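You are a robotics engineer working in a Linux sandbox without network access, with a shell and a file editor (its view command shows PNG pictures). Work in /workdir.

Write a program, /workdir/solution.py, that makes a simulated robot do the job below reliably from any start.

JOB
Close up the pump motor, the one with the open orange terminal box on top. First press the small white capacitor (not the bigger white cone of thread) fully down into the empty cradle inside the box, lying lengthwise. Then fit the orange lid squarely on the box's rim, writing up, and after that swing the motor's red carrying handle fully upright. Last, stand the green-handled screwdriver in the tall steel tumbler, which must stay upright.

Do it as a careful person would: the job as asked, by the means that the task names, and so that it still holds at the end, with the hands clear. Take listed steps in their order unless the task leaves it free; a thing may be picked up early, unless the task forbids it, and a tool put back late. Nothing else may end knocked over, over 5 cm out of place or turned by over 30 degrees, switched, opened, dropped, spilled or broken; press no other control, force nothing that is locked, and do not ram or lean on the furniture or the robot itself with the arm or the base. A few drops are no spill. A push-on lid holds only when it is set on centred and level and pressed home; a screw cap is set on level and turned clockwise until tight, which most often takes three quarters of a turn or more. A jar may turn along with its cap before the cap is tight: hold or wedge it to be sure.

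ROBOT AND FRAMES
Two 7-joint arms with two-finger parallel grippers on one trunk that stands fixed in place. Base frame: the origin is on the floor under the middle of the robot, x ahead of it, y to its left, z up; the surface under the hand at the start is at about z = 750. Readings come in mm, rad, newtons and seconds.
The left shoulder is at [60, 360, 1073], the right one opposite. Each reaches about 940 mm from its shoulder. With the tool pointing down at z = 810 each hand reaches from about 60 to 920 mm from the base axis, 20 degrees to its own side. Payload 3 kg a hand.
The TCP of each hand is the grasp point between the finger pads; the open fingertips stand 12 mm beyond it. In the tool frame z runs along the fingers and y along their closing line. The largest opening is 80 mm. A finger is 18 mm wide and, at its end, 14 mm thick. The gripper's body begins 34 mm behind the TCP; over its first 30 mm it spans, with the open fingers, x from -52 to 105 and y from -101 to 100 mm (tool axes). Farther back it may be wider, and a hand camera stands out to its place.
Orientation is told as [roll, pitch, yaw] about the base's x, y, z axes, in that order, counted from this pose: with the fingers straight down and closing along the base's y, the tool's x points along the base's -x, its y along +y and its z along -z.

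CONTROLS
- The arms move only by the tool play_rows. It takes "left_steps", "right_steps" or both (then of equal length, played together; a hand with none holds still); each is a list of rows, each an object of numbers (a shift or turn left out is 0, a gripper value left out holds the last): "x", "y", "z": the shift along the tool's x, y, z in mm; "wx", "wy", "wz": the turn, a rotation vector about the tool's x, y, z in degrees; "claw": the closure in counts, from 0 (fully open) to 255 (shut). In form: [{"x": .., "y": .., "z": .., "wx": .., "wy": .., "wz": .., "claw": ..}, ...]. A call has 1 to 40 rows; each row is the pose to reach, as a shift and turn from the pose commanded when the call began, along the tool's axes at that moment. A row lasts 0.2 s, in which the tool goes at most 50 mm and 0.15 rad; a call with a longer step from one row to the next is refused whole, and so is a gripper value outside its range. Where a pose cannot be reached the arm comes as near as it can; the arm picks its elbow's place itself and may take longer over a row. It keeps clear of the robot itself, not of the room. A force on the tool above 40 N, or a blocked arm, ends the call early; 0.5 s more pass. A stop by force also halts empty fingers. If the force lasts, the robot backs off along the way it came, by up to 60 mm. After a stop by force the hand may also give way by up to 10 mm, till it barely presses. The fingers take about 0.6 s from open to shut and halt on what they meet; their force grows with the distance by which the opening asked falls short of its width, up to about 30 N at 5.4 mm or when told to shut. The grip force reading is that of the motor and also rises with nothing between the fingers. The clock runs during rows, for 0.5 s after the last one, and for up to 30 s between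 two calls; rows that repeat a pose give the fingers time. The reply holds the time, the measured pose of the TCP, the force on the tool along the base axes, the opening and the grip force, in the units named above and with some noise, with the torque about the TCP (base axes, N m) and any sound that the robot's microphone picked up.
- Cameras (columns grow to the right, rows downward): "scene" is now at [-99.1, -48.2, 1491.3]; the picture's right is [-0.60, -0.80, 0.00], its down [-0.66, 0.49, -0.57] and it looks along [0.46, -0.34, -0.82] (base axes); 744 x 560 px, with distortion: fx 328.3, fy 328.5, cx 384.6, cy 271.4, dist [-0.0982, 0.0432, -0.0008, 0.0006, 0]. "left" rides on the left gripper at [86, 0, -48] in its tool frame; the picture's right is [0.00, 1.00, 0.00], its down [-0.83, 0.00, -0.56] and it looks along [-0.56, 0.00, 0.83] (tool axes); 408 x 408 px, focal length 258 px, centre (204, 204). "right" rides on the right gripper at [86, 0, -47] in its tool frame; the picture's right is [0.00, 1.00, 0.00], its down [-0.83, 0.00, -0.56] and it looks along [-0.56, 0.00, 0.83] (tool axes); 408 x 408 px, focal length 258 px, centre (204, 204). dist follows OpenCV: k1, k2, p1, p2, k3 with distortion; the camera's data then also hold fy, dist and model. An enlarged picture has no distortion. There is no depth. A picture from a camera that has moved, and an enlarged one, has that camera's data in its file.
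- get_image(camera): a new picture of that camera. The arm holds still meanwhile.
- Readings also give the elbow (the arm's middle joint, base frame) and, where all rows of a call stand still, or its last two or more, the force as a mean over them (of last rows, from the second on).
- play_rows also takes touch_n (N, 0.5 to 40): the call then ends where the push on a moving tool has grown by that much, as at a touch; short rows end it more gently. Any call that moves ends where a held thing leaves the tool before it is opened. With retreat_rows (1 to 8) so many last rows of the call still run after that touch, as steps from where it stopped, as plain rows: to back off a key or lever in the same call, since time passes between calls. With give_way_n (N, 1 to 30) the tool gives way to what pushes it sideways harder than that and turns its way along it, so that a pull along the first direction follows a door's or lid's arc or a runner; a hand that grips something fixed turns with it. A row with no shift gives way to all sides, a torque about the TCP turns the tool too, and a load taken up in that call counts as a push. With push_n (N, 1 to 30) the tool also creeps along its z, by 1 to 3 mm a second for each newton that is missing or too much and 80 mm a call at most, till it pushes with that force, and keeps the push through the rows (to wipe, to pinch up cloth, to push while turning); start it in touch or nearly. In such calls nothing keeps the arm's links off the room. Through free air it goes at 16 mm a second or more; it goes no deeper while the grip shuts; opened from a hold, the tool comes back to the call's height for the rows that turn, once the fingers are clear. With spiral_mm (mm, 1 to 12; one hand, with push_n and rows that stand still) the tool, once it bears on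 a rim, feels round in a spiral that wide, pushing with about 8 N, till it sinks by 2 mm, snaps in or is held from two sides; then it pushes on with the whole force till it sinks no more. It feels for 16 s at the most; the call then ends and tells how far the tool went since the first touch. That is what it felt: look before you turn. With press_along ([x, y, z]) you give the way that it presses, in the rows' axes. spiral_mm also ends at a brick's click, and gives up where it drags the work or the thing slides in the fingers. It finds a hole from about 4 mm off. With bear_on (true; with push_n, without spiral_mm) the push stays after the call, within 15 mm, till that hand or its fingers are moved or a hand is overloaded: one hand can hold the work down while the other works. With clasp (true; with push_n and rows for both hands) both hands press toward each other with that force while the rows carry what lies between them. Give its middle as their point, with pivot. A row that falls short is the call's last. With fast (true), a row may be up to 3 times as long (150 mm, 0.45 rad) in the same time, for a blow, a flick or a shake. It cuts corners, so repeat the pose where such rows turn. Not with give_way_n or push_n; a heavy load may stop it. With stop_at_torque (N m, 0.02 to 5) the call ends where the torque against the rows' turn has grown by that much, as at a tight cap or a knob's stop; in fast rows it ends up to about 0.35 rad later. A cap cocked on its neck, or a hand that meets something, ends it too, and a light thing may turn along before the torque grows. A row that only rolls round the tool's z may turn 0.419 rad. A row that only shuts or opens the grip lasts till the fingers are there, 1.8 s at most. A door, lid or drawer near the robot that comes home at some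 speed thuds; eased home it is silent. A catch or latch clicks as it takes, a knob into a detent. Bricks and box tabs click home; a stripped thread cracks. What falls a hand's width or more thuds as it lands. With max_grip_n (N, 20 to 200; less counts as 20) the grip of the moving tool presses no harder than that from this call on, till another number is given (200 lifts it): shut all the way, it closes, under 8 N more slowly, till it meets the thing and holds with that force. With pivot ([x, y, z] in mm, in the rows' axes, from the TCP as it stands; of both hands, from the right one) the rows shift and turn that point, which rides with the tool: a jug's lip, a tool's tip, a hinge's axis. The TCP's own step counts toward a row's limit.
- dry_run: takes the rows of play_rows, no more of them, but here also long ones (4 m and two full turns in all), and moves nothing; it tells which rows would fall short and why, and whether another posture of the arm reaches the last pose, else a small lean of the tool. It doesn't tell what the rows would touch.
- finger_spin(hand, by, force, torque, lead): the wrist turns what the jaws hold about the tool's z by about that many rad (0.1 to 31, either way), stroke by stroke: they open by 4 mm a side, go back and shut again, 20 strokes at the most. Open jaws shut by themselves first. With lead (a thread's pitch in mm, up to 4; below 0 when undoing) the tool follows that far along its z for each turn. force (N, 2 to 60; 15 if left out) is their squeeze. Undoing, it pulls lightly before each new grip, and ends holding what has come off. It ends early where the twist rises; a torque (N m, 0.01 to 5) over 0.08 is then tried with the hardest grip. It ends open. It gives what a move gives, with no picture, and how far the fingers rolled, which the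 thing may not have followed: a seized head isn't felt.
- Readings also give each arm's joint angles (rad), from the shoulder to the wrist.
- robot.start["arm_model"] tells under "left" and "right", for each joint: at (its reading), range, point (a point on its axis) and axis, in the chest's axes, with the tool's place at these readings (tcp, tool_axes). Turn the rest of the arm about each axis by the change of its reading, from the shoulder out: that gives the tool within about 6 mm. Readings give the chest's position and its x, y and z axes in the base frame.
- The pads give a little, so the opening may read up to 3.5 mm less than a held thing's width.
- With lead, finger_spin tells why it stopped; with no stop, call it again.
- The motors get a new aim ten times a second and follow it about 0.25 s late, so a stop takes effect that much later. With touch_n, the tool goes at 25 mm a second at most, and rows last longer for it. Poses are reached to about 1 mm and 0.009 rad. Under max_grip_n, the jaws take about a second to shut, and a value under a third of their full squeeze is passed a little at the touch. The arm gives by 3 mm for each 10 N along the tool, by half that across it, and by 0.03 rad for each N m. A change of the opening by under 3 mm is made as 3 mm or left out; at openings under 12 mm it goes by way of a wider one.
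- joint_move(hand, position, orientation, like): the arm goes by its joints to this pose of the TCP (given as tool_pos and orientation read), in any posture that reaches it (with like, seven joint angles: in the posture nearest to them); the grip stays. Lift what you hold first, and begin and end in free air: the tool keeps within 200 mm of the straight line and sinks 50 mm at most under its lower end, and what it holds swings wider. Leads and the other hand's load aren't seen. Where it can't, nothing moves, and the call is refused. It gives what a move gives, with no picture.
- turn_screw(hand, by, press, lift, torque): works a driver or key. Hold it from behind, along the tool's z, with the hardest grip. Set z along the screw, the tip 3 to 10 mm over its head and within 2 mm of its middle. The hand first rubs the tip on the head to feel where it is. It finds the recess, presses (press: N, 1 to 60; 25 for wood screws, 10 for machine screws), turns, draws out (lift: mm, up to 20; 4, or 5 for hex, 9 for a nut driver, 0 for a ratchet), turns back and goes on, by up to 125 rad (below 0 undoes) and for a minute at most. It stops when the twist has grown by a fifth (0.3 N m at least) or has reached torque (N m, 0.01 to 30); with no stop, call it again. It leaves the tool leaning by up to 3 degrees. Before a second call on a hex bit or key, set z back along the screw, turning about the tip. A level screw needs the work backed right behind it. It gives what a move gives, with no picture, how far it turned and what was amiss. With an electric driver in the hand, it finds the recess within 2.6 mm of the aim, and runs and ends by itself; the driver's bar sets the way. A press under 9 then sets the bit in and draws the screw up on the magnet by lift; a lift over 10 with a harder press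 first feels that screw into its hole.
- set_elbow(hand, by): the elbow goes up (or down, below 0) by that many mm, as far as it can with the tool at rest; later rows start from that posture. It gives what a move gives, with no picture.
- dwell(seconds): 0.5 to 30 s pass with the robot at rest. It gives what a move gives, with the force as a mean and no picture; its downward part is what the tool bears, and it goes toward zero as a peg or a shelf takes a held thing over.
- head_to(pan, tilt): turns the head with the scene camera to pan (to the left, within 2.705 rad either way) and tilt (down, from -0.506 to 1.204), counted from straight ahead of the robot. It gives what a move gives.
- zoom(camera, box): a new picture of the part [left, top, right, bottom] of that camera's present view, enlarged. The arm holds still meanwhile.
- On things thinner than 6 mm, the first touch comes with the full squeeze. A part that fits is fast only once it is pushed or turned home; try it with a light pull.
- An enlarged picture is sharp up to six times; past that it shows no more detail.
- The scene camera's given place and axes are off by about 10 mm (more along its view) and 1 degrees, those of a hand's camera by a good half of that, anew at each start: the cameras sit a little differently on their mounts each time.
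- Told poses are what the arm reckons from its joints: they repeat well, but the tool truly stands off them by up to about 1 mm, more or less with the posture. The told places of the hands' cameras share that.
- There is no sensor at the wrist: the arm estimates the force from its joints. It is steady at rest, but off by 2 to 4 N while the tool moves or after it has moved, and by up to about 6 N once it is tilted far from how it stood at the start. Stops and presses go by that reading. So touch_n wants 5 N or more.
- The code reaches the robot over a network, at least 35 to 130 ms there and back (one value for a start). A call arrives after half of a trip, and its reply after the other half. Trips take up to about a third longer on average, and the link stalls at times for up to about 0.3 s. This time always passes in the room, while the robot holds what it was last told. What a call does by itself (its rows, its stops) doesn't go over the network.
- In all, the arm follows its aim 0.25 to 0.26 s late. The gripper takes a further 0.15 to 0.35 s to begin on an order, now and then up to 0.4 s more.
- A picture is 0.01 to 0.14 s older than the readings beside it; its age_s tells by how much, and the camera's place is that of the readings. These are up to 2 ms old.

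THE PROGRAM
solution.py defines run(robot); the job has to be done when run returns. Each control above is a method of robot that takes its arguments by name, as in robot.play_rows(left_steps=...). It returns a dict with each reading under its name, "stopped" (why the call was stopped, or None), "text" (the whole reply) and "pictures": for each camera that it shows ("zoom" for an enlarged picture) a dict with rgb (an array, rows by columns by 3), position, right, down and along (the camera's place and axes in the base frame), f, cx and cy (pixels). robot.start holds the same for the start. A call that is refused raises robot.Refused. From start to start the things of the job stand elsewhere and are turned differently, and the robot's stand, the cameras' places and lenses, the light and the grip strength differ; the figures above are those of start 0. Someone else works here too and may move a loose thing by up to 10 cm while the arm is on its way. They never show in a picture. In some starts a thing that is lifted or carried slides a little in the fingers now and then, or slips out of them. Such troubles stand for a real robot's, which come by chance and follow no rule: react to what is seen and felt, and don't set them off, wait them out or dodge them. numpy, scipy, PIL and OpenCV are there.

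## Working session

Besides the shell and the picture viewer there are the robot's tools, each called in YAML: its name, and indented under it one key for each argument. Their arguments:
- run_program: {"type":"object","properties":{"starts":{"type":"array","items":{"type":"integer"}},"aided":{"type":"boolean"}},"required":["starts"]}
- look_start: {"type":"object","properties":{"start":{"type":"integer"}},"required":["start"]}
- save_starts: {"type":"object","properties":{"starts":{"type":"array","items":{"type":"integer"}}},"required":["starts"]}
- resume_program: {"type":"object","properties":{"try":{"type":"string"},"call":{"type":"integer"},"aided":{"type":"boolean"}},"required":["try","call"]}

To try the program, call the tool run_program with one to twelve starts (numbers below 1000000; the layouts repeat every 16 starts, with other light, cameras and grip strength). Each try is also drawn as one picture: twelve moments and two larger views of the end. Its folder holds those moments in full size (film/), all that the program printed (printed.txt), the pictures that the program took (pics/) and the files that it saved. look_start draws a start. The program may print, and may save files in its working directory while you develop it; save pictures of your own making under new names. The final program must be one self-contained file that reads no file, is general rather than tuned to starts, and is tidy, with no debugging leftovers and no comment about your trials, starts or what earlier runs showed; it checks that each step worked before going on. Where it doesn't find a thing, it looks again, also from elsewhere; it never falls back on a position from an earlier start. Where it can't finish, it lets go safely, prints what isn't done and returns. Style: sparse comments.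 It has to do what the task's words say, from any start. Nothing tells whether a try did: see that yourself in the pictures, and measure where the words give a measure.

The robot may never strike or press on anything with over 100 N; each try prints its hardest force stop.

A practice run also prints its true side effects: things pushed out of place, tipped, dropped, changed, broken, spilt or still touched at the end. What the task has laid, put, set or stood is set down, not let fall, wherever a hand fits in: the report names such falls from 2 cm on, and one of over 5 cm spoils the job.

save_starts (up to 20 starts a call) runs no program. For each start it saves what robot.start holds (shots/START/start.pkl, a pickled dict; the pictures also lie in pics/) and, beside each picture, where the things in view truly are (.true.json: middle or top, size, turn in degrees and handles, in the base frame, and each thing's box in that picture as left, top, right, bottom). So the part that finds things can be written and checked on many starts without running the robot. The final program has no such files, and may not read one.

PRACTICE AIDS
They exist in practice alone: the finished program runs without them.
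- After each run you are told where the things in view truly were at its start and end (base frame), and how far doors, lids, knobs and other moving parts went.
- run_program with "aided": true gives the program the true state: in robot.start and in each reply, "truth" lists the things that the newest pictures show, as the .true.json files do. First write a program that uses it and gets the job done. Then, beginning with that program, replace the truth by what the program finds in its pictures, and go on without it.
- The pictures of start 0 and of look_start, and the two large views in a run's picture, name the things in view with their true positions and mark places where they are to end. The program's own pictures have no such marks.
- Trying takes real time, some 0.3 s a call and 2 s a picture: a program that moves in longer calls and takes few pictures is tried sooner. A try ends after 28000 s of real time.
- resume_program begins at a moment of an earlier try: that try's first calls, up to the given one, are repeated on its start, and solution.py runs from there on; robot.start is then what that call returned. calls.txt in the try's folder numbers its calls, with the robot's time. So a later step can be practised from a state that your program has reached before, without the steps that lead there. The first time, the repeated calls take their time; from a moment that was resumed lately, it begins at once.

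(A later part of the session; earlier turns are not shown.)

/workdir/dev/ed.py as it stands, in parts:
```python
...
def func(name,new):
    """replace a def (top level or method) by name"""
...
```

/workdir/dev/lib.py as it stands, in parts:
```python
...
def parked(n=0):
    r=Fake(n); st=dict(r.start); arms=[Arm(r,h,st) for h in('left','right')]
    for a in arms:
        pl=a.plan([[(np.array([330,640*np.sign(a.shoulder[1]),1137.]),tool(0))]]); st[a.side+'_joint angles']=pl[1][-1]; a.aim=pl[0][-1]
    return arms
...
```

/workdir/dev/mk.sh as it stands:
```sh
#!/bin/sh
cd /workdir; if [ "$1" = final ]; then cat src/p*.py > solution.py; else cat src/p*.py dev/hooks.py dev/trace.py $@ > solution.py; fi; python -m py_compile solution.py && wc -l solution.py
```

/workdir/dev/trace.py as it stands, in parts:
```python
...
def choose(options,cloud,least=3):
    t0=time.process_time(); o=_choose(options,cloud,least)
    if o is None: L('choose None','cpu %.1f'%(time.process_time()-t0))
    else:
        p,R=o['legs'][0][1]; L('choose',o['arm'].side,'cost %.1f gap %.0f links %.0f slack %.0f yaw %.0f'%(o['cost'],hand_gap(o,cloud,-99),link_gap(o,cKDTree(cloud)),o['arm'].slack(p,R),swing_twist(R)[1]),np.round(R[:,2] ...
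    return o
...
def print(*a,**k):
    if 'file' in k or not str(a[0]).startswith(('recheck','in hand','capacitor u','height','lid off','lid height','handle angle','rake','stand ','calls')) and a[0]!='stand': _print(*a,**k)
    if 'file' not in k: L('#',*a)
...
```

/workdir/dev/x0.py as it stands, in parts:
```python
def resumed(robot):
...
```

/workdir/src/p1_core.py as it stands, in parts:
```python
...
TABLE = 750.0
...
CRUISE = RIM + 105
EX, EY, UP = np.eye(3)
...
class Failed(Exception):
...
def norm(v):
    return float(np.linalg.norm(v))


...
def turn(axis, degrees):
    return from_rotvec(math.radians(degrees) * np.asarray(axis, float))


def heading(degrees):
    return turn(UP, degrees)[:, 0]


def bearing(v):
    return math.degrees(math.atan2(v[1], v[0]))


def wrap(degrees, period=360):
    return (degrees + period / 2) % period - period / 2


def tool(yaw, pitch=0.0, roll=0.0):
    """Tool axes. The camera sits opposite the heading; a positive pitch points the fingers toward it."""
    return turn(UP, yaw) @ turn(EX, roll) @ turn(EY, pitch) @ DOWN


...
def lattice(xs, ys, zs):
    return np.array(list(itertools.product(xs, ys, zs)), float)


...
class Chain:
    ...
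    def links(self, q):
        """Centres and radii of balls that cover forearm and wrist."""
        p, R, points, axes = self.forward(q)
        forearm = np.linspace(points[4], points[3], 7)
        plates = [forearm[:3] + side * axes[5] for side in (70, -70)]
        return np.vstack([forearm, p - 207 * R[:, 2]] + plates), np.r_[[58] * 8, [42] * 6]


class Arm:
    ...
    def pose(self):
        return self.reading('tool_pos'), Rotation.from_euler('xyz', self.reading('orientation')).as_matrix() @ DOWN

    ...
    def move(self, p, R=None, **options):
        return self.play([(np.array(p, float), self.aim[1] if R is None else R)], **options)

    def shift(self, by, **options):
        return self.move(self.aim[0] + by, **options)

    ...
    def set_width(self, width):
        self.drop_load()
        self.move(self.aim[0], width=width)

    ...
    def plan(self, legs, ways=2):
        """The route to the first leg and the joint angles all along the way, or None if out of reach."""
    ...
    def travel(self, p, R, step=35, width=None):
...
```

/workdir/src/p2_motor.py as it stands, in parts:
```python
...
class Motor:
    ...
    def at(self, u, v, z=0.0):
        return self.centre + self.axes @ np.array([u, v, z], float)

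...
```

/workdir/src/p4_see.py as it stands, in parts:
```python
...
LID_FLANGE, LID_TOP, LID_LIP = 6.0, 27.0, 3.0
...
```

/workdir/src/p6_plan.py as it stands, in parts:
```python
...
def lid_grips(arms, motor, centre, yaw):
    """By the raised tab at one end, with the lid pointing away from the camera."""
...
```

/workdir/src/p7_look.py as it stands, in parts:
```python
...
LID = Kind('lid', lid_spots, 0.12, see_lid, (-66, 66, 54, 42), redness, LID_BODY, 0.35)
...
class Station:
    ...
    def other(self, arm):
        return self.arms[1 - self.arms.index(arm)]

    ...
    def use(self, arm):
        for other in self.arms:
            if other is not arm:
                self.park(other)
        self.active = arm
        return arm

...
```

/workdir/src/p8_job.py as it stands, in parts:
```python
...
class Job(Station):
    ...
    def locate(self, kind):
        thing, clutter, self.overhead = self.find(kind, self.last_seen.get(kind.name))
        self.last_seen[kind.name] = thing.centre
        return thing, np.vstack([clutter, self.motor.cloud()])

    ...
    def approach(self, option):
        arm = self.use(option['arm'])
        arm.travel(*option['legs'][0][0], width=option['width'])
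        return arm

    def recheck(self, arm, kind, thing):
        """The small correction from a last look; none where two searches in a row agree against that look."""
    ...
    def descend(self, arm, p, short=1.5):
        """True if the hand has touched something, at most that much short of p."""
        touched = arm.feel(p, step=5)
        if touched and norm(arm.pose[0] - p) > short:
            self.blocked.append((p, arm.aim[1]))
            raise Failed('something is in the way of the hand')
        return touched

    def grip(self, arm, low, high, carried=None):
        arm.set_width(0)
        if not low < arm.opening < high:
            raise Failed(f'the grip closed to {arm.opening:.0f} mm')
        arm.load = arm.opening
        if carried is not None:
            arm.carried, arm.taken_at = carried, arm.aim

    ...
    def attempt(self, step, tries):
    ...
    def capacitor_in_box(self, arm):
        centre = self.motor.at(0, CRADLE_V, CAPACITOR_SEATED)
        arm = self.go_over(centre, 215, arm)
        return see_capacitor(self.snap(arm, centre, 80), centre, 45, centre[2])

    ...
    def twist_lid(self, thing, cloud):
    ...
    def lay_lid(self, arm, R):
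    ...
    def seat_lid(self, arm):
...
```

```bash
cd /workdir; cat src/p5_things.py; cat dev/x0.py dev/x1.py dev/hooks.py dev/tr.sh dev/ed.py
```

```text
# ---------------------------------------------------------------- loose things

Thing = collections.namedtuple('Thing', 'centre yaw')
CAPACITOR_RADIUS, CAPACITOR_HALF, CAPACITOR_BLADES = 15.5, 29.0, 6.0
GRIP_RADIUS, DRIVER_TIP, DRIVER_BUTT, DRIVER_AXIS = 12.0, 136.0, 34.0, 10.5
TUMBLER_RADIUS, TUMBLER_HEIGHT, TUMBLER_FLOOR = 37.0, 114.0, 7.0


def turned_body(profile, sides):
    angles = np.arange(sides) * 2 * math.pi / sides
    return np.array([[x, r * math.cos(a), r * math.sin(a)] for x, r in profile for a in angles])


CAPACITOR_BODY = turned_body([(-29, 14), (-27, 16), (27.5, 16), (29, 14.5)], 24)
DRIVER_BODY = turned_body([(-34, 8.5), (-26, 12), (24, 12), (46, 10.5), (52, 5)], 12)
LID_BODY = np.vstack([lattice([-55, 55], [-43, 43], [LID_LIP, LID_FLANGE]), lattice([-53, 53], [-27, 27], [LID_TOP]),
                      lattice([-39, 39], [-41, 41], [LID_TOP])])
UPTURNED_BODY = LID_BODY * [1.03, 1.04, -1]


def paleness(rgb):
    return np.sqrt(rgb.min(-1) + 10) / 6


def greenness(rgb):
    return ramp((rgb[..., 1] - np.maximum(rgb[..., 0], rgb[..., 2])) / (rgb[..., 1] + 12), 0.02, 0.3)


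def redness(rgb):
    return np.log((rgb[..., 0] + 25) / (rgb[..., 2] + 25)) + 0.5 * np.log(rgb[..., 0] + 25)


def bar_spots(picture, image, plan, length, width, rim=7):
    """Places where the image is high in an oblong and low all round it: (score, thing), the best first."""
    image = picture.sample(plan.points, cv2.GaussianBlur(image, (0, 0), 1.0))
    n = int((math.hypot(length, width) / 2 + 2 * rim) / plan.cell)
    y, x = np.mgrid[-n:n + 1, -n:n + 1] * plan.cell
    yaws, responses = np.arange(0, 180, 10), []
    for angle in np.radians(yaws):
        a, b = x * math.cos(angle) + y * math.sin(angle), y * math.cos(angle) - x * math.sin(angle)
        over_a, over_b = np.abs(a) - length / 2, np.abs(b) - width / 2
        ends, sides = (np.abs(over_a - rim) < rim * 0.6) & (over_b < 0), (np.abs(over_b - rim) < rim * 0.6) & (over_a < 0)
        inside, *around = [cv2.filter2D(image, -1, (k / k.sum()).astype(np.float32), borderType=cv2.BORDER_REPLICATE)
                           for k in ((over_a < 0) & (over_b < 0), ends & (a > 0), ends & (a < 0),
                                     sides & (b > 0), sides & (b < 0))]
        responses.append(inside - 0.6 * np.mean(around, 0) - 0.4 * np.max(around, 0))
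    best, which = np.max(responses, 0) * picture.covers(plan.points, 8), np.argmax(responses, 0)
    return [(score, Thing(plan.at([j, i]), float(yaws[which[round(i), round(j)]])))
            for j, i, score in peaks(best, int(width * 0.7 / plan.cell), 6)]


def fit_outline(picture, image, body, place, x, reaches=(7, 3.5, 2), prior=(0.02, 0.02, 0.02, 2)):
    """Move a convex body, posed by place(x), till its outline lies where the image falls off.

    Blur may grow or shrink the outline a little. Gives x and the share of the outline that was found.
    """
    x = start = np.r_[x, 0.0]
    stiffness = np.square(prior)
    for reach in reaches:
        p, R = place(x)
        scale = picture.focal[0] / norm(picture.position - p)
        pixels = picture.project(p + body @ R.T)
        hull = cv2.convexHull(pixels.astype(np.float32), returnPoints=False).ravel()
        lengths = np.r_[0, np.cumsum(np.linalg.norm(pixels[np.roll(hull, -1)] - pixels[hull], axis=1))]
        along = (np.arange(120) + 0.5) / 120 * lengths[-1]
        k = np.searchsorted(lengths, along) - 1
        a, b, t = hull[k], np.roll(hull, -1)[k], ((along - lengths[k]) / np.diff(lengths)[k])[:, None]
        own = body[a] * (1 - t) + body[b] * t
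        normals = (pixels[b] - pixels[a])[:, ::-1] * [1, -1] / np.diff(lengths)[k][:, None]
        at, offsets = picture.project(p + own @ R.T), np.arange(-reach, reach + 0.01, 0.125)
        lines = at[:, None] + normals[:, None] * (offsets[:, None] + x[-1]) * scale
        smooth, half = cv2.GaussianBlur(image, (0, 0), max(0.6, 0.3 * scale)), normals[:, None] * max(1, 0.6 * scale)
        fall = read_pixels(smooth, lines - half) - read_pixels(smooth, lines + half)
        best = (fall * (1 - 0.4 * (offsets / reach) ** 2)).argmax(1)
        strength, edge = fall[np.arange(120), best], lines[np.arange(120), best]
        weight = ramp(strength / max(np.percentile(strength, 70), 0.12), 0.2, 0.7) * picture.covers(p + own @ R.T, 2)

        def misses(x):
            p, R = place(x)
            return ((picture.project(p + own @ R.T) - edge) * normals).sum(1) / scale + x[-1]

        for _ in range(6):
            miss = misses(x)
            J = np.array([misses(x + step) - miss for step in np.eye(len(x)) / 100]) * 100
            weighted = J * weight ** 2 / (1 + (4 * miss / reach) ** 2)
            x = x - np.linalg.solve(weighted @ J.T + np.diag(stiffness), weighted @ miss + stiffness * (x - start))
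    return x[:-1], float((weight * (np.abs(misses(x)) < 1.0)).mean()) * (abs(x[-1]) < 2)


def fit_lying(picture, image, body, guess, **options):
    def place(x):
        return np.array([x[0], x[1], guess.centre[2]]), turn(UP, x[2])

    x, share = fit_outline(picture, image, body, place, [*guess.centre[:2], guess.yaw], **options)
    return Thing(place(x)[0], x[2]), share


def patch(thing, xs, ys, z=0.0):
    return thing.centre + lattice(xs, ys, [z]) @ turn(UP, thing.yaw).T


def capacitor_spots(picture, centre, half, z=TABLE + CAPACITOR_RADIUS):
    return bar_spots(picture, paleness(picture.rgb), Plan([*centre[:2], z], half, 2.5), 58, 31)


def see_capacitor(picture, centre, half, z=TABLE + CAPACITOR_RADIUS):
    """The middle of its body and the heading of its blades, or None."""
    pale = paleness(picture.rgb)
    fits = [fit_lying(picture, pale, CAPACITOR_BODY, guess)
            for score, guess in capacitor_spots(picture, centre, half, z)[:3] if score > 0.25]
    for thing, share in sorted(fits, key=lambda fit: -fit[1]):
        rgb = picture.sample(patch(thing, np.arange(-26, 27), np.arange(-11, 12), 11))
        if share > 0.6 and np.median(hue_saturation(rgb[None])[1]) < 0.3:
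            return max((thing, Thing(thing.centre, thing.yaw + 180)), key=lambda t: blade_evidence(picture, t, rgb))
    return None


def blade_evidence(picture, thing, body_rgb):
    white = np.percentile(body_rgb, 80, axis=0)
    xs, ys = np.arange(30, 35, 0.5), np.arange(-11, 11, 0.5)
    hue, saturation, value = hue_saturation(picture.sample(patch(thing, xs, ys))[None] / white.astype(np.float32) * 220)
    brass = ramp(-np.abs(hue - 38), -22, -12) * ramp(saturation, 0.3, 0.55) * ramp(value, 35, 70)
    ink = picture.sample(patch(thing, np.arange(19, 26, 0.5), ys, 12)).max(-1) < 0.6 * white.max()
    return min(brass.mean(), 0.08) + 0.5 * min(ink.mean(), 0.08)


def lid_spots(picture, centre, half):
    image = warm(picture.rgb) * (0.5 + 0.5 * ramp(hue_saturation(picture.rgb)[0], 4, 14))
    return bar_spots(picture, image, Plan([*centre[:2], TABLE + 15], half, 4), 112, 88, rim=12)


def shows_writing(picture, top):
    red = np.log(picture.sample(Plan(top.centre, 35, 0.7, top.yaw).points)[..., 0] + 15)
    strokes = cv2.morphologyEx(red, cv2.MORPH_BLACKHAT, np.ones((11, 11), np.uint8)) > 0.35
    return strokes[18:-18].mean() > 0.035


def see_lid(picture, centre, half):
    """The middle of its open side, which is off the bench if it lies upturned, and its heading; or None."""
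    for score, guess in lid_spots(picture, centre, half)[:2]:
        top = Thing(np.r_[guess.centre[:2], TABLE + LID_TOP], guess.yaw)
        if score < 0.1 or picture.sample(patch(top, range(-32, 33), range(-26, 27)), warm(picture.rgb)).mean() < 0.35:
            continue
        if shows_writing(picture, top):
            pattern = hole_pattern(picture, [*top.centre[:2], TABLE + LID_FLANGE], 85, 0.04)
            if pattern:
                return Thing(pattern[0] - LID_FLANGE * UP, pattern[1])
        else:
            thing, share = fit_lying(picture, redness(picture.rgb), UPTURNED_BODY, top, reaches=(12, 7, 3.5, 2))
            if share > 0.55:
                return thing
    return None


def driver_spots(picture, centre, half):
    return bar_spots(picture, greenness(picture.rgb), Plan([*centre[:2], TABLE + DRIVER_AXIS], half, 2.5), 84, 23)


def see_driver(picture, centre, half):
    """A point in the middle of the handle's thick part and the heading of the tip, or None."""
    green = greenness(picture.rgb)
    for score, guess in driver_spots(picture, centre, half)[:2]:
        if score > 0.2:
            rough = fit_lying(picture, green, DRIVER_BODY - 9 * EX, guess, reaches=(12, 8))[0]
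            fits = [fit_lying(picture, green, DRIVER_BODY, Thing(rough.centre - 9 * heading(yaw), yaw))
                    for yaw in (rough.yaw, rough.yaw + 180)]
            thing, share = max(fits, key=lambda fit: fit[1] + neck_evidence(picture, green, fit[0]))
            if share > 0.45:
                return thing
    return None


def neck_evidence(picture, green, thing):
    def edges(x):
        return picture.sample(patch(thing, x + np.arange(-3, 4), [-11, -10.3, 10.3, 11]), green).mean()

    return edges(-17) - edges(35)


def wires_by(picture, driver):
    """Points, a square millimetre each, of thin bright things that lie beside the driver's handle."""
    plan = Plan([*driver.centre[:2], TABLE + 6], 50, 1.0, driver.yaw)
    light = np.log(picture.sample(plan.points).max(-1) + 20)
    thin = cv2.morphologyEx(light, cv2.MORPH_TOPHAT, np.ones((11, 11), np.uint8)) > 0.45
    thin[np.abs(np.arange(-50, 51)) < GRIP_RADIUS + 2] = False
    return plan.points[thin]


def box_spots(picture, centre, half):
    plan = Plan([*centre[:2], RIM - 15], half, 5)
    image = picture.sample(plan.points, cv2.GaussianBlur(warm(picture.rgb), (0, 0), 1.5)) * picture.covers(plan.points)
    return [(score, Thing(plan.at([j, i]) + 15 * UP, 0.0))
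            for j, i, score in peaks(cv2.GaussianBlur(image, (0, 0), 9), 14, 5)]


def see_box(picture, centre, half):
    """The hole pattern of the open box, numbered so that the white terminal block lies toward v; or None."""
    pattern = hole_pattern(picture, [*centre[:2], RIM], half, 0.1)
    if pattern is None:
        return None

    def block(yaw):
        points = patch(Thing(pattern[0], yaw), np.arange(-26, 27, 2), np.arange(21, 32, 2), -18)
        return paleness(picture.sample(points)).mean()

    yaw = max((pattern[1], pattern[1] + 180), key=block)
    return facing(pattern, yaw) if block(yaw) > block(yaw + 180) + 0.35 else None


def crimson(rgb):
    hue, saturation, _ = hue_saturation(rgb)
    blue = (rgb[..., 2] + 4) / (rgb[..., 1] + 4)
    return ramp(blue, 0.75, 1.0) * ramp(saturation, 0.35, 0.55) * ramp(-np.abs(hue), -30, -20)


def handle_angle(pictures, motor):
    """Where on its arc all the pictures show the handle, or None."""
    bend = np.radians(np.arange(0, 90, 10))
    half = np.vstack([lattice(np.arange(2, 38, 4), [0], [HANDLE_RADIUS]),
                      np.c_[38 + 25 * np.sin(bend), 0 * bend, HANDLE_RADIUS - 25 + 25 * np.cos(bend)],
                      lattice([63], [0], np.arange(55, 44, -4))])
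    own = np.vstack([half[::-1] * [-1, 1, 1], half])
    angles, offsets = np.arange(-10, HANDLE_FOLDED + 6), np.arange(-13, 14)
    lines = np.array([motor.centre + (own @ turn(EX, a) - HANDLE_PIVOT * UP) @ motor.axes.T for a in angles])
    weight, scores = np.cos(offsets * math.pi / 15), []
    for picture in pictures:
        across = np.cross(np.gradient(lines, axis=1), lines - picture.position)
        across /= np.linalg.norm(across, axis=2, keepdims=True)
        red = crimson(picture.rgb)
        scores.append(sum(w * picture.sample(lines + o * across, red).mean(1) for o, w in zip(offsets, weight)))
    scores = np.array(scores) / weight[weight > 0].sum()
    best = np.argmax(scores.min(0) + scores.mean(0))
    return float(angles[best]) if scores[:, best].min() > 0.25 else None


def slid(point, by):
    """A point of a held thing, in the tool frame, after it has slid along x and z and turned about y."""
    return turn(EY, by[2]) @ point + [by[0], 0, by[1]]


def see_held_driver(picture, pose, origin, axes):
    """How the driver has slid between the pads, from a side view; or None."""
    green, (p, R) = greenness(picture.rgb), pose
    xs = np.arange(-30, 48, 4)
    inside = lattice(xs, [0], [-6, 0, 6])
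    outside = np.vstack([lattice(xs, [0], [-18, 18]), lattice([-44, -40, 58, 62], [0], [-6, -3, 0, 3, 6])])

    def place(by):
        return p + R @ slid(origin, by), R @ turn(EY, by[2]) @ axes

    def score(by):
        middle, own = place(by)
        return (picture.sample(middle + inside @ own.T, green).mean()
                - picture.sample(middle + outside @ own.T, green).mean() - norm(by) / 1000)

    rough = max(lattice(range(-20, 21, 5), range(-12, 13, 4), range(-60, 61, 6)), key=score)
    by, share = fit_outline(picture, green, DRIVER_BODY, place, rough, prior=(0.05, 0.05, 0.05, 2))
    print(f'in hand {rough} {score(rough):.2f} {by.round(1)} share {share:.2f}')
    return by if share > 0.3 and score(by) > 0.3 else None


def green_outline(picture, plan):
    """The filled outline of the largest green patch."""
    green = picture.sample(plan.points, greenness(picture.rgb)) > 0.4
    labels = cv2.connectedComponents(green.astype(np.uint8))[1]
    return cv2.findNonZero((labels == 1 + np.bincount(labels.ravel(), minlength=2)[1:].argmax()).astype(np.uint8))


def overlap(first, second):
    if first is None:
        return 0.0
    first, second = (cv2.convexHull(np.float32(points)) for points in (first, second))
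    common = cv2.intersectConvexConvex(first, second)[0]
    return common / (cv2.contourArea(first) + cv2.contourArea(second) - common)


def stands_in(pictures, tumbler):
    """Whether the green in all views has the outline of one driver that stands on the tumbler's floor."""
    foot, plan = np.array([*tumbler.centre[:2], TABLE + TUMBLER_FLOOR]), Plan(tumbler.centre, 90, 1.0)
    seen, best = [green_outline(picture, plan) for picture in pictures], 0
    for way, lean, off in itertools.product(range(0, 360, 6), range(9, 28, 3), (-4, 5, 14, 23)):
        axes = turn(heading(way + 90), lean) @ turn(EY, 90)
        body = foot - off * heading(way) + (DRIVER_BODY - DRIVER_TIP * EX) @ axes.T
        outlines = [picture.on_plane(picture.project(body), plan.centre[2]) - plan.centre for picture in pictures]
        best = max(best, np.mean([overlap(a, b[:, :2] + plan.count) for a, b in zip(seen, outlines)]))
    print(f'stand overlap {best:.2f}')
    return best > 0.6


def tumbler_spots(picture, centre, half):
    """Rings of the size of the tumbler's rim, at its height."""
    plan = Plan([*centre[:2], TABLE + TUMBLER_HEIGHT], half, 1.0)
    rgb = picture.sample(plan.points)
    light = cv2.GaussianBlur(np.log(rgb.mean(-1) + 15), (0, 0), 0.8)
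    gx, gy = cv2.Sobel(light, -1, 1, 0) / 8, cv2.Sobel(light, -1, 0, 1) / 8
    size = np.hypot(gx, gy) + 1e-6
    strong = ramp(size, 0.012, 0.06) * picture.covers(plan.points) * ramp(-hue_saturation(rgb)[1], -0.6, -0.4)
    total = np.zeros_like(light)
    for angle in np.arange(24) * math.pi / 24:
        c, s = math.cos(angle), math.sin(angle)
        edge = cv2.dilate(strong * ramp(np.abs(gx * c + gy * s) / size, 0.9, 0.98), np.ones((2, 2), np.uint8))
        for r in (TUMBLER_RADIUS - 0.3, 0.3 - TUMBLER_RADIUS):
            total += cv2.warpAffine(edge, np.array([[1, 0, -r * c - 0.5], [0, 1, -r * s - 0.5]]), light.shape) / 48
    return [(score, Thing(plan.at([j, i]), 0.0)) for j, i, score in peaks(cv2.GaussianBlur(total, (0, 0), 0.7), 20, 6)]


def see_tumbler(picture, centre, half, least=0.78):
    return next((thing for score, thing in tumbler_spots(picture, centre, half) if score > least), None)
def resumed(robot):
    robot.start['pictures']={s:robot.get_image(camera=s)['pictures'][s] for s in('left','right')}
    job = Job(robot)
    for a in job.arms:
        if a.opening < 70: a.set_width(70)
    job.use(None); robot.head_to(pan=0.0,tilt=0.8); r=robot.get_image(camera='scene'); b=np.array(T(r,'terminal box rim')['top'])
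    job.try_over(b,300); job.measure_box(b,-79.2)
    return job
def _run(robot):
    job=resumed(robot)
    job.attempt(job.fit_lid, 4)
    job.attempt(job.finish, 2)

import pickle,time
def T(r,name):
    for t in r.get('truth') or []:
        if t['name']==name: return t

def dump(name,data,R=None,truth=None,**kw):
    pickle.dump(dict(data=data,R=R,truth=truth,**kw),open(name+'.pkl','wb')); cv2.imwrite(name+'.png',np.asarray(data['rgb'])[:,:,::-1])
#!/bin/sh
# tr.sh run from to
awk -v a="$2" -v b="${3:-zzzz}" 'index($0,a){f=1} f&&index($0,b){exit} f' /workdir/runs/$1*/trace.txt | grep -v -E "^[0-9]+ [0-9]+s [lr] [0-9]+  .* o [0-9.]+ $" | sed -E 's/stopped in row ([0-9]+) \((left|right) hand\): (the force on the tool cha[a-z]* ?)?/STOP\1 /; s/\.0([],])/\1/g; s/, /,/g' | cut -c1-190
import glob
def rep(a,b,n=1):
    hits=[f for f in sorted(glob.glob('/workdir/src/p*.py')) if a in open(f).read()]
    assert len(hits)==1 and (n==0 or open(hits[0]).read().count(a)==n),(hits,a[:70])
    s=open(hits[0]).read(); open(hits[0],'w').write(s.replace(a,b))
def func(name,new):
    """replace a def (top level or method) by name"""
    import re
    hits=[]
    for f in sorted(glob.glob('/workdir/src/p*.py')):
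        s=open(f).read()
        for m in re.finditer(r'^( *)def '+name+r'\(',s,re.M):
            if len(m.group(1))<=4: hits.append((f,s,m))
    assert len(hits)==1,(name,len(hits))
    f,s,m=hits[0]; ind=len(m.group(1)); lines=s[m.start():].split('\n'); k=1
    while k<len(lines) and (not lines[k].strip() or len(lines[k])-len(lines[k].lstrip())>ind): k+=1
    while not lines[k-1].strip(): k-=1
    open(f,'w').write(s[:m.start()]+'\n'.join(([new.strip('\n')] if new else [])+lines[k+(0 if new else 1):]))
```

```bash
cd /workdir; cat dev/trace.py dev/sum.py dev/v.py; ls runs | tail -20; df -h . | tail -1; nproc
```

```text
# ---- development tracing
_NAMES={'new capacitor':'cap','terminal box lid':'lid','green screwdriver':'sd','steel tumbler':'tum','terminal box rim':'box'}
_log=open('trace.txt','w'); _G={}; _jl=open('joints.txt','w'); _n=[0]; _J=[None]
def L(*a):
    print(*a,file=_log); _log.flush()
def _f(v): return np.round(np.asarray(v,float),1).tolist()
class Proxy:
    def __init__(s,r): s._r=r; s.start=r.start; s.Refused=r.Refused; s.n=0
    def __getattr__(s,name):
        f=getattr(s._r,name)
        def g(**k):
            r=f(**k); s.n+=1; s.last=r; job=_J[0]; ch=[]
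            for t in r.get('truth') or []:
                if t['name'] in('carrying handle','motor fan'): key,v=t['name'].split()[1],[t['now']]
                elif t['name'] in _NAMES: key,v=_NAMES[t['name']],list(t.get('centre') or t['top'])+[t.get('yaw',0),t.get('tilt',0)]
                else: continue
                if key in _G and np.abs(np.array(v)-_G[key]).max()>1.5:
                    a=job and job.active
                    if a and a.load and len(v)>1 and name=='play_rows':
                        p=np.array(r[a.side+'_tool_pos']); R=Rotation.from_euler('xyz',r[a.side+'_orientation']).as_matrix()@DOWN
                        ch.append(f'{key} {v} inhand {_f((np.array(v[:3])-p)@R)}')
                    else: ch.append(f'{key} {v}')
                _G[key]=np.array(v,float)
            snd=[w for w in ('click','thud','crack','clatter','snap') if w in r.get('text','').lower()]
            if name=='play_rows':
                side='left' if 'left_steps' in k else 'right'
                _print(s.n,side,*r[side+'_joint angles'],*r[side+'_tool_pos'],*r[side+'_orientation'],file=_jl)
                L(s.n,'%.0fs'%r['time'],side[0],len(k[side+'_steps']),{a:b for a,b in k.items() if 'steps' not in a} or '',_f(r[side+'_tool_pos']),'F',_f(r[side+'_force']),'o',r[side+'_opening'],(r['stopped'] or '')[:60],*snd,*ch)
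            elif ch or snd: L(s.n,name,*snd,*ch)
            return r
        return g
_P=Picture.__init__
def _pinit(self,data,tool_axes=None,mount=None):
    _P(self,data,tool_axes,mount); j=_J[0]; import sys as _s
    fr=_s._getframe(1); who=fr.f_code.co_name
    if who=='snap': who=fr.f_back.f_code.co_name
    nm=f'p{j.robot.n:03d}_{who}'; a=j.active; m=j.motor
    pickle.dump(dict(data=data,R=tool_axes,mount=mount,truth=j.robot.last.get('truth'),pose=a and a.pose[0],motor=m and (m.centre,m.yaw)),open(nm+'.pkl','wb'))
Picture.__init__=_pinit
def _wrap(cls,name,show=None):
    f=getattr(cls,name)
    def g(self,*a,**k):
        L('>',name,*[x.name for x in a if isinstance(x,Kind)]); t0=time.process_time(); r=f(self,*a,**k)
        if show: L('<',name,show(self,r),'cpu %.1f'%(time.process_time()-t0))
        return r
    g.__name__=name; setattr(cls,name,g)
_wrap(Job,'find',lambda s,r:(_f(r[0].centre),round(float(r[0].yaw),1),len(r[1])))
_wrap(Job,'survey',lambda s,r:(_f(s.motor.centre),round(s.motor.yaw,1),[_f(a.mount) for a in s.arms]))
_wrap(Job,'sight_tumbler',lambda s,r:_f(r.centre))
_wrap(Job,'sight_box',lambda s,r:(_f(s.motor.centre),round(s.motor.yaw,1)))
for _k in [k for k in dir(Job) if k.split('_')[0] in('take','lay','seat','twist','raise','rake','stand','withdraw','ready','swing','lower')]: _wrap(Job,_k)
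_choose=choose
def choose(options,cloud,least=3):
    t0=time.process_time(); o=_choose(options,cloud,least)
    if o is None: L('choose None','cpu %.1f'%(time.process_time()-t0))
    else:
        p,R=o['legs'][0][1]; L('choose',o['arm'].side,'cost %.1f gap %.0f links %.0f slack %.0f yaw %.0f'%(o['cost'],hand_gap(o,cloud,-99),link_gap(o,cKDTree(cloud)),o['arm'].slack(p,R),swing_twist(R)[1]),np.round(R[:,2],2),_f(p),'cpu %.1f'%(time.process_time()-t0))
    return o
_I=Job.__init__
def _jinit(self,robot): _J[0]=self; _I(self,robot)
Job.__init__=_jinit
_run=run
_print=print
def print(*a,**k):
    if 'file' in k or not str(a[0]).startswith(('recheck','in hand','capacitor u','height','lid off','lid height','handle angle','rake','stand ','calls')) and a[0]!='stand': _print(*a,**k)
    if 'file' not in k: L('#',*a)
def run(robot):
    p=Proxy(robot); _run(p); print('calls',p.n,'time %.0f'%p.last['time']); _jl.close()
"""one line per run: key measures from the trace"""
import sys,glob,re
for d in sorted(glob.glob(f'/workdir/runs/{sys.argv[1]}*')):
    try: L=open(d+'/trace.txt').read().split('\n')
    except Exception: continue
    out=[]
    for l in L:
        if l.startswith('# '):
            t=l[2:]
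            for a,b in (('capacitor u','u'),('askew','a'),('lid height','LH'),('lid off','LO'),('handle angle','HA'),('stand overlap','SO'),('height','h'),('share','s')): t=t.replace(a,b)
            if t.startswith('recheck'): t='r'+t.split()[1]
            if t.startswith('rake'): t='RAKE'
            if t.startswith('stand '): t='st '+' '.join('%.0f'%float(x) for x in re.findall(r'-?\d+\.\d*',t))+t.split()[1][0]
            if t.startswith('in hand'): t='ih'+re.sub(r'\s+',' ',t[t.rfind('['):])
            out.append(re.sub(r'\s+',' ',t))
        elif 'passed' in l: out.append('FORCE@'+l.split()[0])
    print(d.split('/')[-1],' | '.join(out))
exec(open('/workdir/dev/lib.py').read())
ims=[]
for a in sys.argv[3:]:
    D,ns=a.split(':')
    for n in ns.split(','):
        p=pic(D,int(n)); s=int(sys.argv[2]); im=cv2.resize(p.rgb,(s,s*p.rgb.shape[0]//p.rgb.shape[1]),interpolation=cv2.INTER_AREA); cv2.putText(im,n,(3,14),0,0.5,(255,255,0)); ims.append(im)
show(ims,int(sys.argv[1]))
026_start128
026_start129
026_start130
026_start131
026_start132
026_start133
026_start134
026_start135
026_start136
026_start137
026_start138
026_start139
027_start128
028_start43
029_start128
030_start43
031_start128
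032_start43
033_start128
034_start43
/dev/vda        252G  7.8G   74G  10% /
2
```

```bash
cd /workdir; cat dev/lib.py; ls runs/033*; cut -c1-200 runs/033*/trace.txt | grep -v -E "^[0-9]+ [0-9]+s [lr] [0-9]+  .* o [0-9.]+ $" | tail -60
```

```text
import sys,glob,os
for f in sorted(glob.glob('/workdir/src/p*.py')): exec(compile(open(f).read(),f,'exec'))
exec(open('/workdir/dev/hooks.py').read())
def ld(f,mount=None):
    d=pickle.load(open(f if f.endswith('.pkl') else f+'.pkl','rb')); p=Picture(d['data'],d['R'],mount); p.meta=d; return p
def show(ims,cols,name='/workdir/pics/v.png'):
    H=max(i.shape[0] for i in ims); W=max(i.shape[1] for i in ims)
    M=np.zeros((H*((len(ims)+cols-1)//cols),W*cols,3),np.uint8)
    for k,i in enumerate(ims):
        i=np.clip(i,0,255).astype(np.uint8)
        if i.ndim==2: i=np.dstack([i]*3)
        M[k//cols*H:k//cols*H+i.shape[0],k%cols*W:k%cols*W+i.shape[1]]=i
    cv2.imwrite(name,M[:,:,::-1])
np.set_printoptions(suppress=True,precision=2,linewidth=200)
def lp(f):
    d=pickle.load(open(f,'rb')); p=Picture(d['data'],d['R'],d['mount']); p.meta=d; return p
def pics(D,who=''): return [lp(f) for f in sorted(glob.glob(f'/workdir/runs/{D}/p[0-9]*{who}*.pkl'))]
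def pic(D,n): return lp(glob.glob(f'/workdir/runs/{D}*/p{n:03d}_*.pkl')[0])
def cloud_view(p,cloud,c,half=220):
    pl=Plan([c[0],c[1],TABLE],half,1.0); im=p.sample(pl.points).copy(); top={}
    for q in cloud[np.argsort(cloud[:,2])]:
        j,i=np.round(q[:2]-pl.centre[:2]).astype(int)+pl.count; h=min(1,(q[2]-TABLE)/150); cv2.circle(im,(int(j),int(i)),1,(255*h,255*(1-h),255*(1-h)*0.3+200*h*(q[2]>TABLE+120)),-1)
    return im[::-1]
def outline(p,pts,im=None,col=(0,255,0),s=1):
    im=cv2.resize(p.rgb,None,fx=s,fy=s) if im is None else im
    px=(p.project(pts)+0.5)*s-0.5; cv2.polylines(im,[np.round(cv2.convexHull(px.astype(np.float32))).astype(int)],True,col); return im
def true_axes(t): return turn(UP,t['yaw'])@turn(EY,t.get('tilt',0))
class Fake:
    def __init__(s,n): s.start=pickle.load(open(f'/workdir/shots/{n}/start.pkl','rb'))
def parked(n=0):
    r=Fake(n); st=dict(r.start); arms=[Arm(r,h,st) for h in('left','right')]
    for a in arms:
        pl=a.plan([[(np.array([330,640*np.sign(a.shoulder[1]),1137.]),tool(0))]]); st[a.side+'_joint angles']=pl[1][-1]; a.aim=pl[0][-1]
    return arms
def refind(D,kind,k=0):
    """the k-th find of that kind in a run: thing, cloud, motor"""
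    import re
    L=open(glob.glob(f'/workdir/runs/{D}*/trace.txt')[0]).read().split('\n'); idx=[i for i,l in enumerate(L) if l=='> find '+kind.name][k]
    j=next(i for i in range(idx,len(L)) if L[i].startswith('< find')); n=int(next(L[i] for i in range(j,0,-1) if L[i][:1].isdigit() and ' [' in L[i] and ' F ' in L[i]).split()[0])
    v=[float(x) for x in re.findall(r'-?\d+\.\d+',L[j])]; thing=Thing(np.array(v[:3]),v[3]); ps=[pic(D,n+d) for d in(-3,-1,1)]; mo=Motor(*ps[0].meta['motor'])
    return thing,clutter_round(ps,kind,thing,mo),mo,ps
def why(options,cloud,least,top=8):
    out=[]; c=collections.Counter()
    for o in options:
        a=o['arm']; sl=min(a.slack(*p) for l in o['legs'] for p in l)
        if sl<0: c['slack']+=1; continue
        _,f,*rest=o['legs'][0]; g=min(clearance(*p,o['width'],cloud) for p in [f]+densify(f,rest,35,0.2)); out.append((o['cost']+crowding(g)+100*(g<least),g,sl,o))
    out.sort(key=lambda x:x[0]); print(dict(c),len(out),sum(x[1]>=least for x in out))
    for cst,g,sl,o in out[:top]:
        a=o['arm']; pl=a.plan(o['legs']); s='noIK'; p,R=o['legs'][0][1]
        if pl: b,rr=a.chain.links(pl[1][-1]); s=(round((b[:,2]-rr).min()),min(round(np.linalg.norm(cloud-x,axis=1).min()-y) for x,y in zip(b,rr)))
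        print(f'{a.side[0]} c{cst:.1f} gap{g:.0f} slack{sl:.0f} yaw{swing_twist(R)[1]:.0f}',R[:,2].round(2),p.round(),s,{k:v for k,v in o.items() if k in('side','pitch','tilt','u','on_top')})
calls.txt
film
film.png
joints.txt
p009_box_views.pkl
p011_box_views.pkl
p013_box_views.pkl
p017_box_views.pkl
p019_box_views.pkl
p021_box_views.pkl
p026_scene_views.pkl
p027_scene_views.pkl
p028_scene_views.pkl
p029_scene_views.pkl
p032_find.pkl
p033_find.pkl
p035_find.pkl
p037_find.pkl
p054_find.pkl
p056_find.pkl
p057_find.pkl
p059_find.pkl
p061_find.pkl
p075_find.pkl
p078_scene_views.pkl
p079_scene_views.pkl
p080_scene_views.pkl
p082_find.pkl
p083_find.pkl
p085_find.pkl
p087_find.pkl
p100_find.pkl
p102_find.pkl
p103_find.pkl
p105_find.pkl
p107_find.pkl
p118_find.pkl
p120_scene_views.pkl
p121_scene_views.pkl
p122_scene_views.pkl
p124_find.pkl
p125_find.pkl
p127_find.pkl
p129_find.pkl
p144_find.pkl
p146_scene_views.pkl
p147_scene_views.pkl
p148_scene_views.pkl
p150_find.pkl
p152_find.pkl
p154_find.pkl
p156_find.pkl
p159_find.pkl
p162_hand_views.pkl
p164_hand_views.pkl
p166_hand_views.pkl
p168_hand_views.pkl
p172_hand_views.pkl
p174_hand_views.pkl
p176_find.pkl
p178_find.pkl
p179_find.pkl
p181_find.pkl
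p183_find.pkl
p191_find.pkl
p193_find.pkl
p195_scene_views.pkl
p196_scene_views.pkl
p197_scene_views.pkl
p199_find.pkl
p201_find.pkl
p203_find.pkl
p205_find.pkl
p207_find.pkl
p209_find.pkl
p213_find.pkl
p216_hand_views.pkl
p218_hand_views.pkl
p220_hand_views.pkl
p222_hand_views.pkl
p226_hand_views.pkl
p228_hand_views.pkl
p230_find.pkl
p232_find.pkl
p233_find.pkl
p235_find.pkl
p237_find.pkl
p245_find.pkl
p247_find.pkl
p250_scene_views.pkl
p251_scene_views.pkl
p252_scene_views.pkl
p256_find.pkl
p259_find.pkl
p262_find.pkl
p265_find.pkl
p268_find.pkl
p272_find.pkl
p276_hand_views.pkl
p279_hand_views.pkl
p282_hand_views.pkl
p285_hand_views.pkl
p289_hand_views.pkl
p291_hand_views.pkl
p293_find.pkl
p295_find.pkl
p296_find.pkl
p298_find.pkl
p300_find.pkl
pics
printed.txt
solution.py
trace.txt
68 317s l 16  [523.3, 69.2, 812.7] F [-3.0, 0.9, 20.2] o 6.6  lid [490.0, 45.0, 807.0, -77.0, 73] inhand [-1.2, 39.3, 13.3]
69 319s l 1  [523.2, 69.2, 812.6] F [-0.7, 1.7, 3.5] o 24.7  lid [488.0, 49.0, 805.0, -73.0, 66]
70 323s l 17  [496.0, 143.5, 833.2] F [-0.7, -1.3, 3.7] o 24.7  lid [476.0, 100.0, 805.0, -60.0, 66]
> find lid
71 329s l 27  [332.2, 639.8, 1138.8] F [-1.6, 0.5, 0.8] o 24.7  thud lid [466.0, 189.0, 770.0, 81.0, 176]
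< find ([466.1, 187.9, 777.0], 80.5, 948) cpu 1.6
choose left cost 3.2 gap 18 links 26 slack 395 yaw -100 [-0.06 -0.34 -0.94] [428.3, 204.4, 769.5] cpu 2.1
90 364s l 8 {'touch_n': 6} [428.5, 204.9, 774.0] F [-1.8, -1.4, 2.6] o 27.5 stopped in row 8 (left hand): the force on the tool changed 
92 371s l 25  [467.1, 251.1, 856.3] F [-1.8, -3.4, 2.4] o 7.1  lid [500.0, 230.0, 848.0, 65.0, 95] inhand [-5.9, 38.8, 7.4]
93 375s l 17 {'touch_n': 8} [466.1, 252.0, 815.1] F [-0.9, -0.9, 6.2] o 7.1 stopped in row 16 (left hand): the force on the tool changed lid [499.0, 231.0, 807.0, 67.0, 95] inhand [-5.8, 38.7, 7.6]
94 379s l 16  [442.4, 222.8, 812.1] F [-6.0, 8.4, 33.2] o 7.1  lid [476.0, 202.0, 806.0, 122.0, 91] inhand [-4.0, 39.1, 7.2]
95 381s l 1  [442.3, 223.1, 812.9] F [-0.7, -3.5, 1.9] o 24.1  lid [509.0, 234.0, 777.0, 33.0, 164]
96 385s l 17  [392.6, 159.3, 831.2] F [0.1, 0.1, 3.8] o 24.1  lid [508.0, 234.0, 777.0, 32.0, 166]
> find lid
< find ([508.7, 232.9, 777.0], 32.5, 1495) cpu 1.0
choose left cost 6.9 gap 9 links 26 slack 331 yaw 32 [ 0.29  0.18 -0.94] [521.8, 193.8, 769.5] cpu 0.6
110 410s l 8 {'touch_n': 6} [521.7, 193.7, 774.6] F [-2.3, -1.1, 1.6] o 28.1 stopped in row 8 (left hand): the force on the tool changed  lid [508.0, 234.0, 769.0, 34.0, 178]
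111 411s l 1  [521.4, 193.5, 775.6] F [-3.8, -1.5, 5.2] o 6.5  lid [509.0, 232.0, 769.0, 33.0, 179]
112 417s l 26  [446.4, 175.8, 855.3] F [-1.5, -4.3, 2.8] o 6.6  lid [458.0, 214.0, 844.0, -25.0, 94] inhand [-7.8, 39.2, 11.0]
113 421s l 17 {'touch_n': 8} [447.0, 174.5, 817.9] F [-2.9, -5.6, 7.3] o 6.5 stopped in row 15 (left hand): the force on the tool changed lid [459.0, 212.0, 807.0, -27.0, 94] inhand [-7.6, 38.8, 10.3]
114 425s l 16  [481.2, 153.6, 815.1] F [-7.5, -10.4, 29.4] o 6.6  lid [493.0, 192.0, 805.0, 0.0, 93] inhand [-7.0, 39.4, 10.7]
115 427s l 1  [481.1, 152.7, 816.7] F [-3.5, -3.1, 3.8] o 24.5  lid [435.0, 240.0, 771.0, -23.0, 176]
> find lid
< find ([435.1, 238.0, 777.0], 157.4, 805) cpu 1.9
choose right cost 4.5 gap 18 links 26 slack 136 yaw -23 [ 0.32 -0.13 -0.94] [410.5, 204.9, 769.5] cpu 0.8
133 462s r 8 {'touch_n': 6} [411.9, 205.3, 776.8] F [-2.2, -2.4, 0.4] o 28.2 stopped in row 8 (right hand): the force on the tool changed
134 463s r 1  [411.1, 205.1, 777.6] F [-1.7, -3.3, 2.5] o 6.5  lid [433.0, 238.0, 772.0, -22.0, 177]
135 469s r 24  [398.1, 175.3, 856.2] F [1.1, -0.5, -1.4] o 7.1  lid [408.0, 213.0, 847.0, -44.0, 92] inhand [-6.5, 38.6, 8.4]
136 472s r 17 {'touch_n': 8} [398.2, 175.6, 825.8] F [1.2, -1.4, -2.5] o 7.1 stopped in row 13 (right hand): the force on the tool change lid [409.0, 214.0, 817.0, -44.0, 91] inhand [-6.5, 39.6, 7.8]
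137 476s r 16  [434.4, 160.9, 818.8] F [0.9, 0.7, 5.6] o 7.1  lid [445.0, 199.0, 810.0, -50.0, 91] inhand [-6.3, 39.3, 7.7]
138 478s r 1  [434.5, 160.7, 818.8] F [2.0, 0.4, -1.5] o 24.1  lid [187.0, 234.0, 265.0, -132.0, 60]
139 482s r 17  [506.2, 129.1, 836.9] F [0.1, -0.4, -2.6] o 24.1  thud lid [-193.0, 465.0, 13.0, 70.0, 0]
# fit_lid: no room to grip the lid
> withdraw
141 485s r 9 {'touch_n': 15} [545.0, 112.9, 853.5] F [1.0, -0.5, -2.6] o 34.2 
> take_lid
> find lid
< find ([690.7, 82.7, 777.0], 4.5, 224) cpu 4.8
choose left cost 5.2 gap 18 links 26 slack 144 yaw 5 [ 0.34  0.03 -0.94] [683.9, 42.1, 769.5] cpu 1.2
186 584s l 9 {'touch_n': 6} [684.2, 42.0, 769.9] F [-1.0, -2.0, 3.3] o 27.5 
# fit_lid: the grip closed to 0 mm
> withdraw
189 589s l 9 {'touch_n': 15} [668.7, 41.2, 812.3] F [-0.1, -0.3, 0.6] o 10.0 
> take_lid
> find lid
< find ([690.8, 84.0, 777.0], 3.6, 268) cpu 4.2
choose left cost 5.1 gap 18 links 26 slack 145 yaw 4 [ 0.34  0.02 -0.94] [683.4, 43.4, 769.5] cpu 0.7
240 695s l 9 {'touch_n': 6} [683.4, 43.3, 769.4] F [-1.5, -0.6, 3.1] o 28.1 
# fit_lid: the grip closed to 0 mm
> withdraw
243 700s l 9 {'touch_n': 15} [668.4, 42.8, 811.4] F [-1.6, -0.1, 0.5] o 10.0 
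> take_lid
> find lid
< find ([691.4, 84.5, 777.0], 3.6, 389) cpu 3.8
choose right cost 5.3 gap 18 links 6 slack 103 yaw 4 [ 0.34  0.02 -0.94] [683.9, 43.9, 769.5] cpu 1.3
306 824s r 9 {'touch_n': 6} [683.9, 44.0, 769.8] F [-0.6, -1.2, 0.3] o 28.1 
# fit_lid: the grip closed to 0 mm
> withdraw
309 829s r 9 {'touch_n': 15} [669.0, 43.3, 811.9] F [-2.1, 0.1, 0.9] o 10.0 
# calls 311 time 836
```

```bash
cd /workdir/dev; cat > t.py <<'E'
exec(open('/workdir/dev/lib.py').read())
arms=parked(0)
print(arms[0].chain.low,arms[0].chain.high)
for a in arms:
    s=np.sign(a.shoulder[1])
    for x in (520,600,680):
      for y in (-100,0,100):
        out=[]
        for spin in (0,90,180,270):
            R=tool(0,0,-s*90)@turn(UP,spin); p=np.array([x,y,1110.])
            assert R[1,2]*s<-0.99
            pl=a.plan([[(p-70*R[:,2],R),(p,R)]])
            if pl:
                q=pl[1][-1]; b,r=a.chain.links(q); out.append(f'{spin}: ok m{min((q-a.chain.low).min(),(a.chain.high-q).min()):.2f} z{(b[:,2]-r).min():.0f}')
            else: out.append(f'{spin}: --')
        print(a.side,x,y,*out,sep=' | ')
E
python t.py
```

```text
[-2.76 -1.63 -2.76  0.56 -2.76 -0.3  -3.55] [2.76 1.63 2.76 2.94 2.76 3.02 1.98]
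left | 520 | -100 | 0: ok m0.59 z1052 | 90: ok m0.19 z1025 | 180: ok m0.06 z967 | 270: ok m0.76 z1052
left | 520 | 0 | 0: ok m0.64 z1052 | 90: ok m0.22 z1024 | 180: ok m0.04 z972 | 270: ok m0.63 z1052
left | 520 | 100 | 0: ok m0.54 z1052 | 90: ok m0.26 z1021 | 180: ok m0.03 z975 | 270: ok m0.55 z1052
left | 600 | -100 | 0: ok m0.60 z1052 | 90: ok m0.22 z1036 | 180: ok m0.02 z970 | 270: ok m0.78 z1052
left | 600 | 0 | 0: ok m0.77 z1052 | 90: ok m0.32 z1029 | 180: ok m0.02 z973 | 270: ok m0.88 z1052
left | 600 | 100 | 0: ok m0.64 z1052 | 90: ok m0.35 z1025 | 180: ok m0.02 z975 | 270: ok m0.81 z1052
left | 680 | -100 | 0: ok m0.61 z1050 | 90: ok m0.09 z1033 | 180: ok m0.02 z973 | 270: ok m0.78 z1052
left | 680 | 0 | 0: ok m0.71 z1052 | 90: ok m0.36 z1028 | 180: ok m0.02 z974 | 270: ok m0.86 z1052
left | 680 | 100 | 0: ok m0.85 z1052 | 90: ok m0.39 z1023 | 180: ok m0.01 z975 | 270: ok m0.94 z1052
right | 520 | -100 | 0: ok m0.55 z1052 | 90: ok m0.54 z1052 | 180: ok m0.00 z1039 | 270: ok m0.55 z1052
right | 520 | 0 | 0: ok m0.63 z1052 | 90: ok m0.63 z1052 | 180: ok m0.00 z1039 | 270: ok m0.63 z1052
right | 520 | 100 | 0: ok m0.80 z1052 | 90: ok m0.80 z1052 | 180: -- | 270: ok m0.77 z1052
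right | 600 | -100 | 0: ok m0.81 z1052 | 90: ok m0.81 z1052 | 180: -- | 270: ok m0.81 z1052
right | 600 | 0 | 0: ok m0.89 z1052 | 90: ok m0.89 z1052 | 180: -- | 270: ok m0.89 z1052
right | 600 | 100 | 0: ok m0.89 z1052 | 90: ok m0.94 z1052 | 180: ok m0.04 z1034 | 270: ok m0.84 z1052
right | 680 | -100 | 0: ok m1.11 z1052 | 90: ok m1.07 z1052 | 180: -- | 270: ok m1.07 z1052
right | 680 | 0 | 0: ok m1.04 z1052 | 90: ok m1.06 z1052 | 180: ok m0.05 z1033 | 270: ok m0.98 z1052
right | 680 | 100 | 0: ok m0.99 z1052 | 90: ok m1.02 z1052 | 180: ok m0.06 z1032 | 270: ok m0.91 z1052
```

```bash
cd /workdir/dev; cat > e.py <<'E'
from ed import *
func('lid_turnings','''
def lid_pinches(arms, motor, centre, yaw):
    """The upturned lid by a wall, to hold it out to the other hand, which takes it by a tab."""
    walls, meeting = ((0, 40, 0), (0, -40, 0), (-52, 0, 90)), np.array([motor.centre[0] + 110, 0, CRUISE + 95])
    for arm, (x, y, across), end, flip, pitch in itertools.product(arms, walls, (0, 180), (0, 180), (0, -15, 15)):
        own, taking = tool(yaw + end), tool(0, 0, math.copysign(90, arm.shoulder[1]))
        p, R = centre + own @ [x, y, 5], tool(yaw + end + across + flip, pitch)
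        change = taking @ turn(EX, 180) @ own.T
        shown, Q = meeting + change @ (p - centre - own @ [51, 0, 20.5]), change @ R
        cost = abs(pitch) / 3 + across / 30 + 3 * Q[0, 0] + 3 + norm(p - arm.shoulder) / 200
        yield dict(arm=arm, cost=cost, width=28, meeting=(meeting, taking),
                   legs=[[(p + 70 * UP, R), (p, R)], [(shown, Q), (shown - 60 * Q[:, 2], Q)]])
''')
func('fit_lid','''
    def fit_lid(self):
        if LID.name in self.last_seen:
            self.motor.lid_on = self.capacitor_in_box(self.active) is None
        if not self.motor.lid_on:
            self.lay_lid(*self.take_lid())
        self.seat_lid(self.active)
''')
func('take_lid','''
    def take_lid(self):
        """Gives the arm and the tool axes for laying it on."""
        for _ in range(4):
            thing, cloud = self.locate(LID)
            if thing.centre[2] > TABLE:
                return self.turn_lid_over(thing, cloud)
            option = self.choose(lid_grips(self.arms, self.motor, *thing), cloud, 8)
            if option:
                arm = self.approach(option)
                p = option['legs'][0][1][0] + self.recheck(arm, LID, thing)
                self.grip_tab(arm, p)
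                arm.shift(40 * UP, step=5)
                return arm, option['legs'][1][1][1]
            self.twist_lid(thing, cloud)
        raise Failed('no room to grip the lid')

    def grip_tab(self, arm, p):
        outward, down = arm.aim[1][:, 0], arm.aim[1][:, 2]
        arm.move(p + 3 * outward - 30 * down)
        if self.descend(arm, p + 3 * outward, short=12):
            p = p + down * ((arm.pose[0] - p) @ down - 2)
        arm.move(p, step=3)
        self.grip(arm, 50, 59, lattice([-104, 8], [-43, 43], [21]))
''')
func('turn_lid_over','''
    def turn_lid_over(self, thing, cloud):
        option = self.choose(lid_pinches(self.arms, self.motor, *thing), cloud)
        if option is None:
            raise Failed('no room to turn the lid over')
        giver = self.approach(option)
        (_, (p, R)), ((shown, Q), back) = option['legs']
        giver.move(p + 40 * UP)
        if self.descend(giver, p, short=10):
            giver.shift(2 * UP)
        self.grip(giver, 2, 13, lattice([-60, 60], [-85, 85], [22]))
        shown = shown + Q @ R.T @ UP * (giver.pose[0][2] - p[2])
        giver.shift(40 * UP, step=8)
        giver.travel(shown, Q)
        taker, (p, R) = self.other(giver), option['meeting']
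        taker.travel(p - 70 * R[:, 2], R, width=70)
        try:
            self.grip_tab(taker, p)
        except Failed:
            taker.set_width(72)
            taker.move(p - 70 * R[:, 2])
            self.use(giver)
            raise
        giver.set_width(28)
        giver.move(*back, step=10)
        way = self.motor.yaw + 180 * (abs(wrap(self.motor.yaw - bearing(self.motor.centre - taker.shoulder))) > 90)
        taker.taken_at = self.motor.at(0, 0, 20.5 - LID_LIP) - 51 * heading(way), tool(way)
        return self.use(taker), tool(way)
''')
E
python e.py; cat > x1.py <<'E'
def _run(robot):
    job=resumed(robot)
    job.attempt(job.fit_lid, 4)
    job.attempt(job.finish, 2)
E
sed -i "s/'ready','swing','lower'/'ready','swing','lower','turn'/" trace.py; cd ..; dev/mk.sh dev/x0.py dev/x1.py
```

```text
1933 solution.py
```

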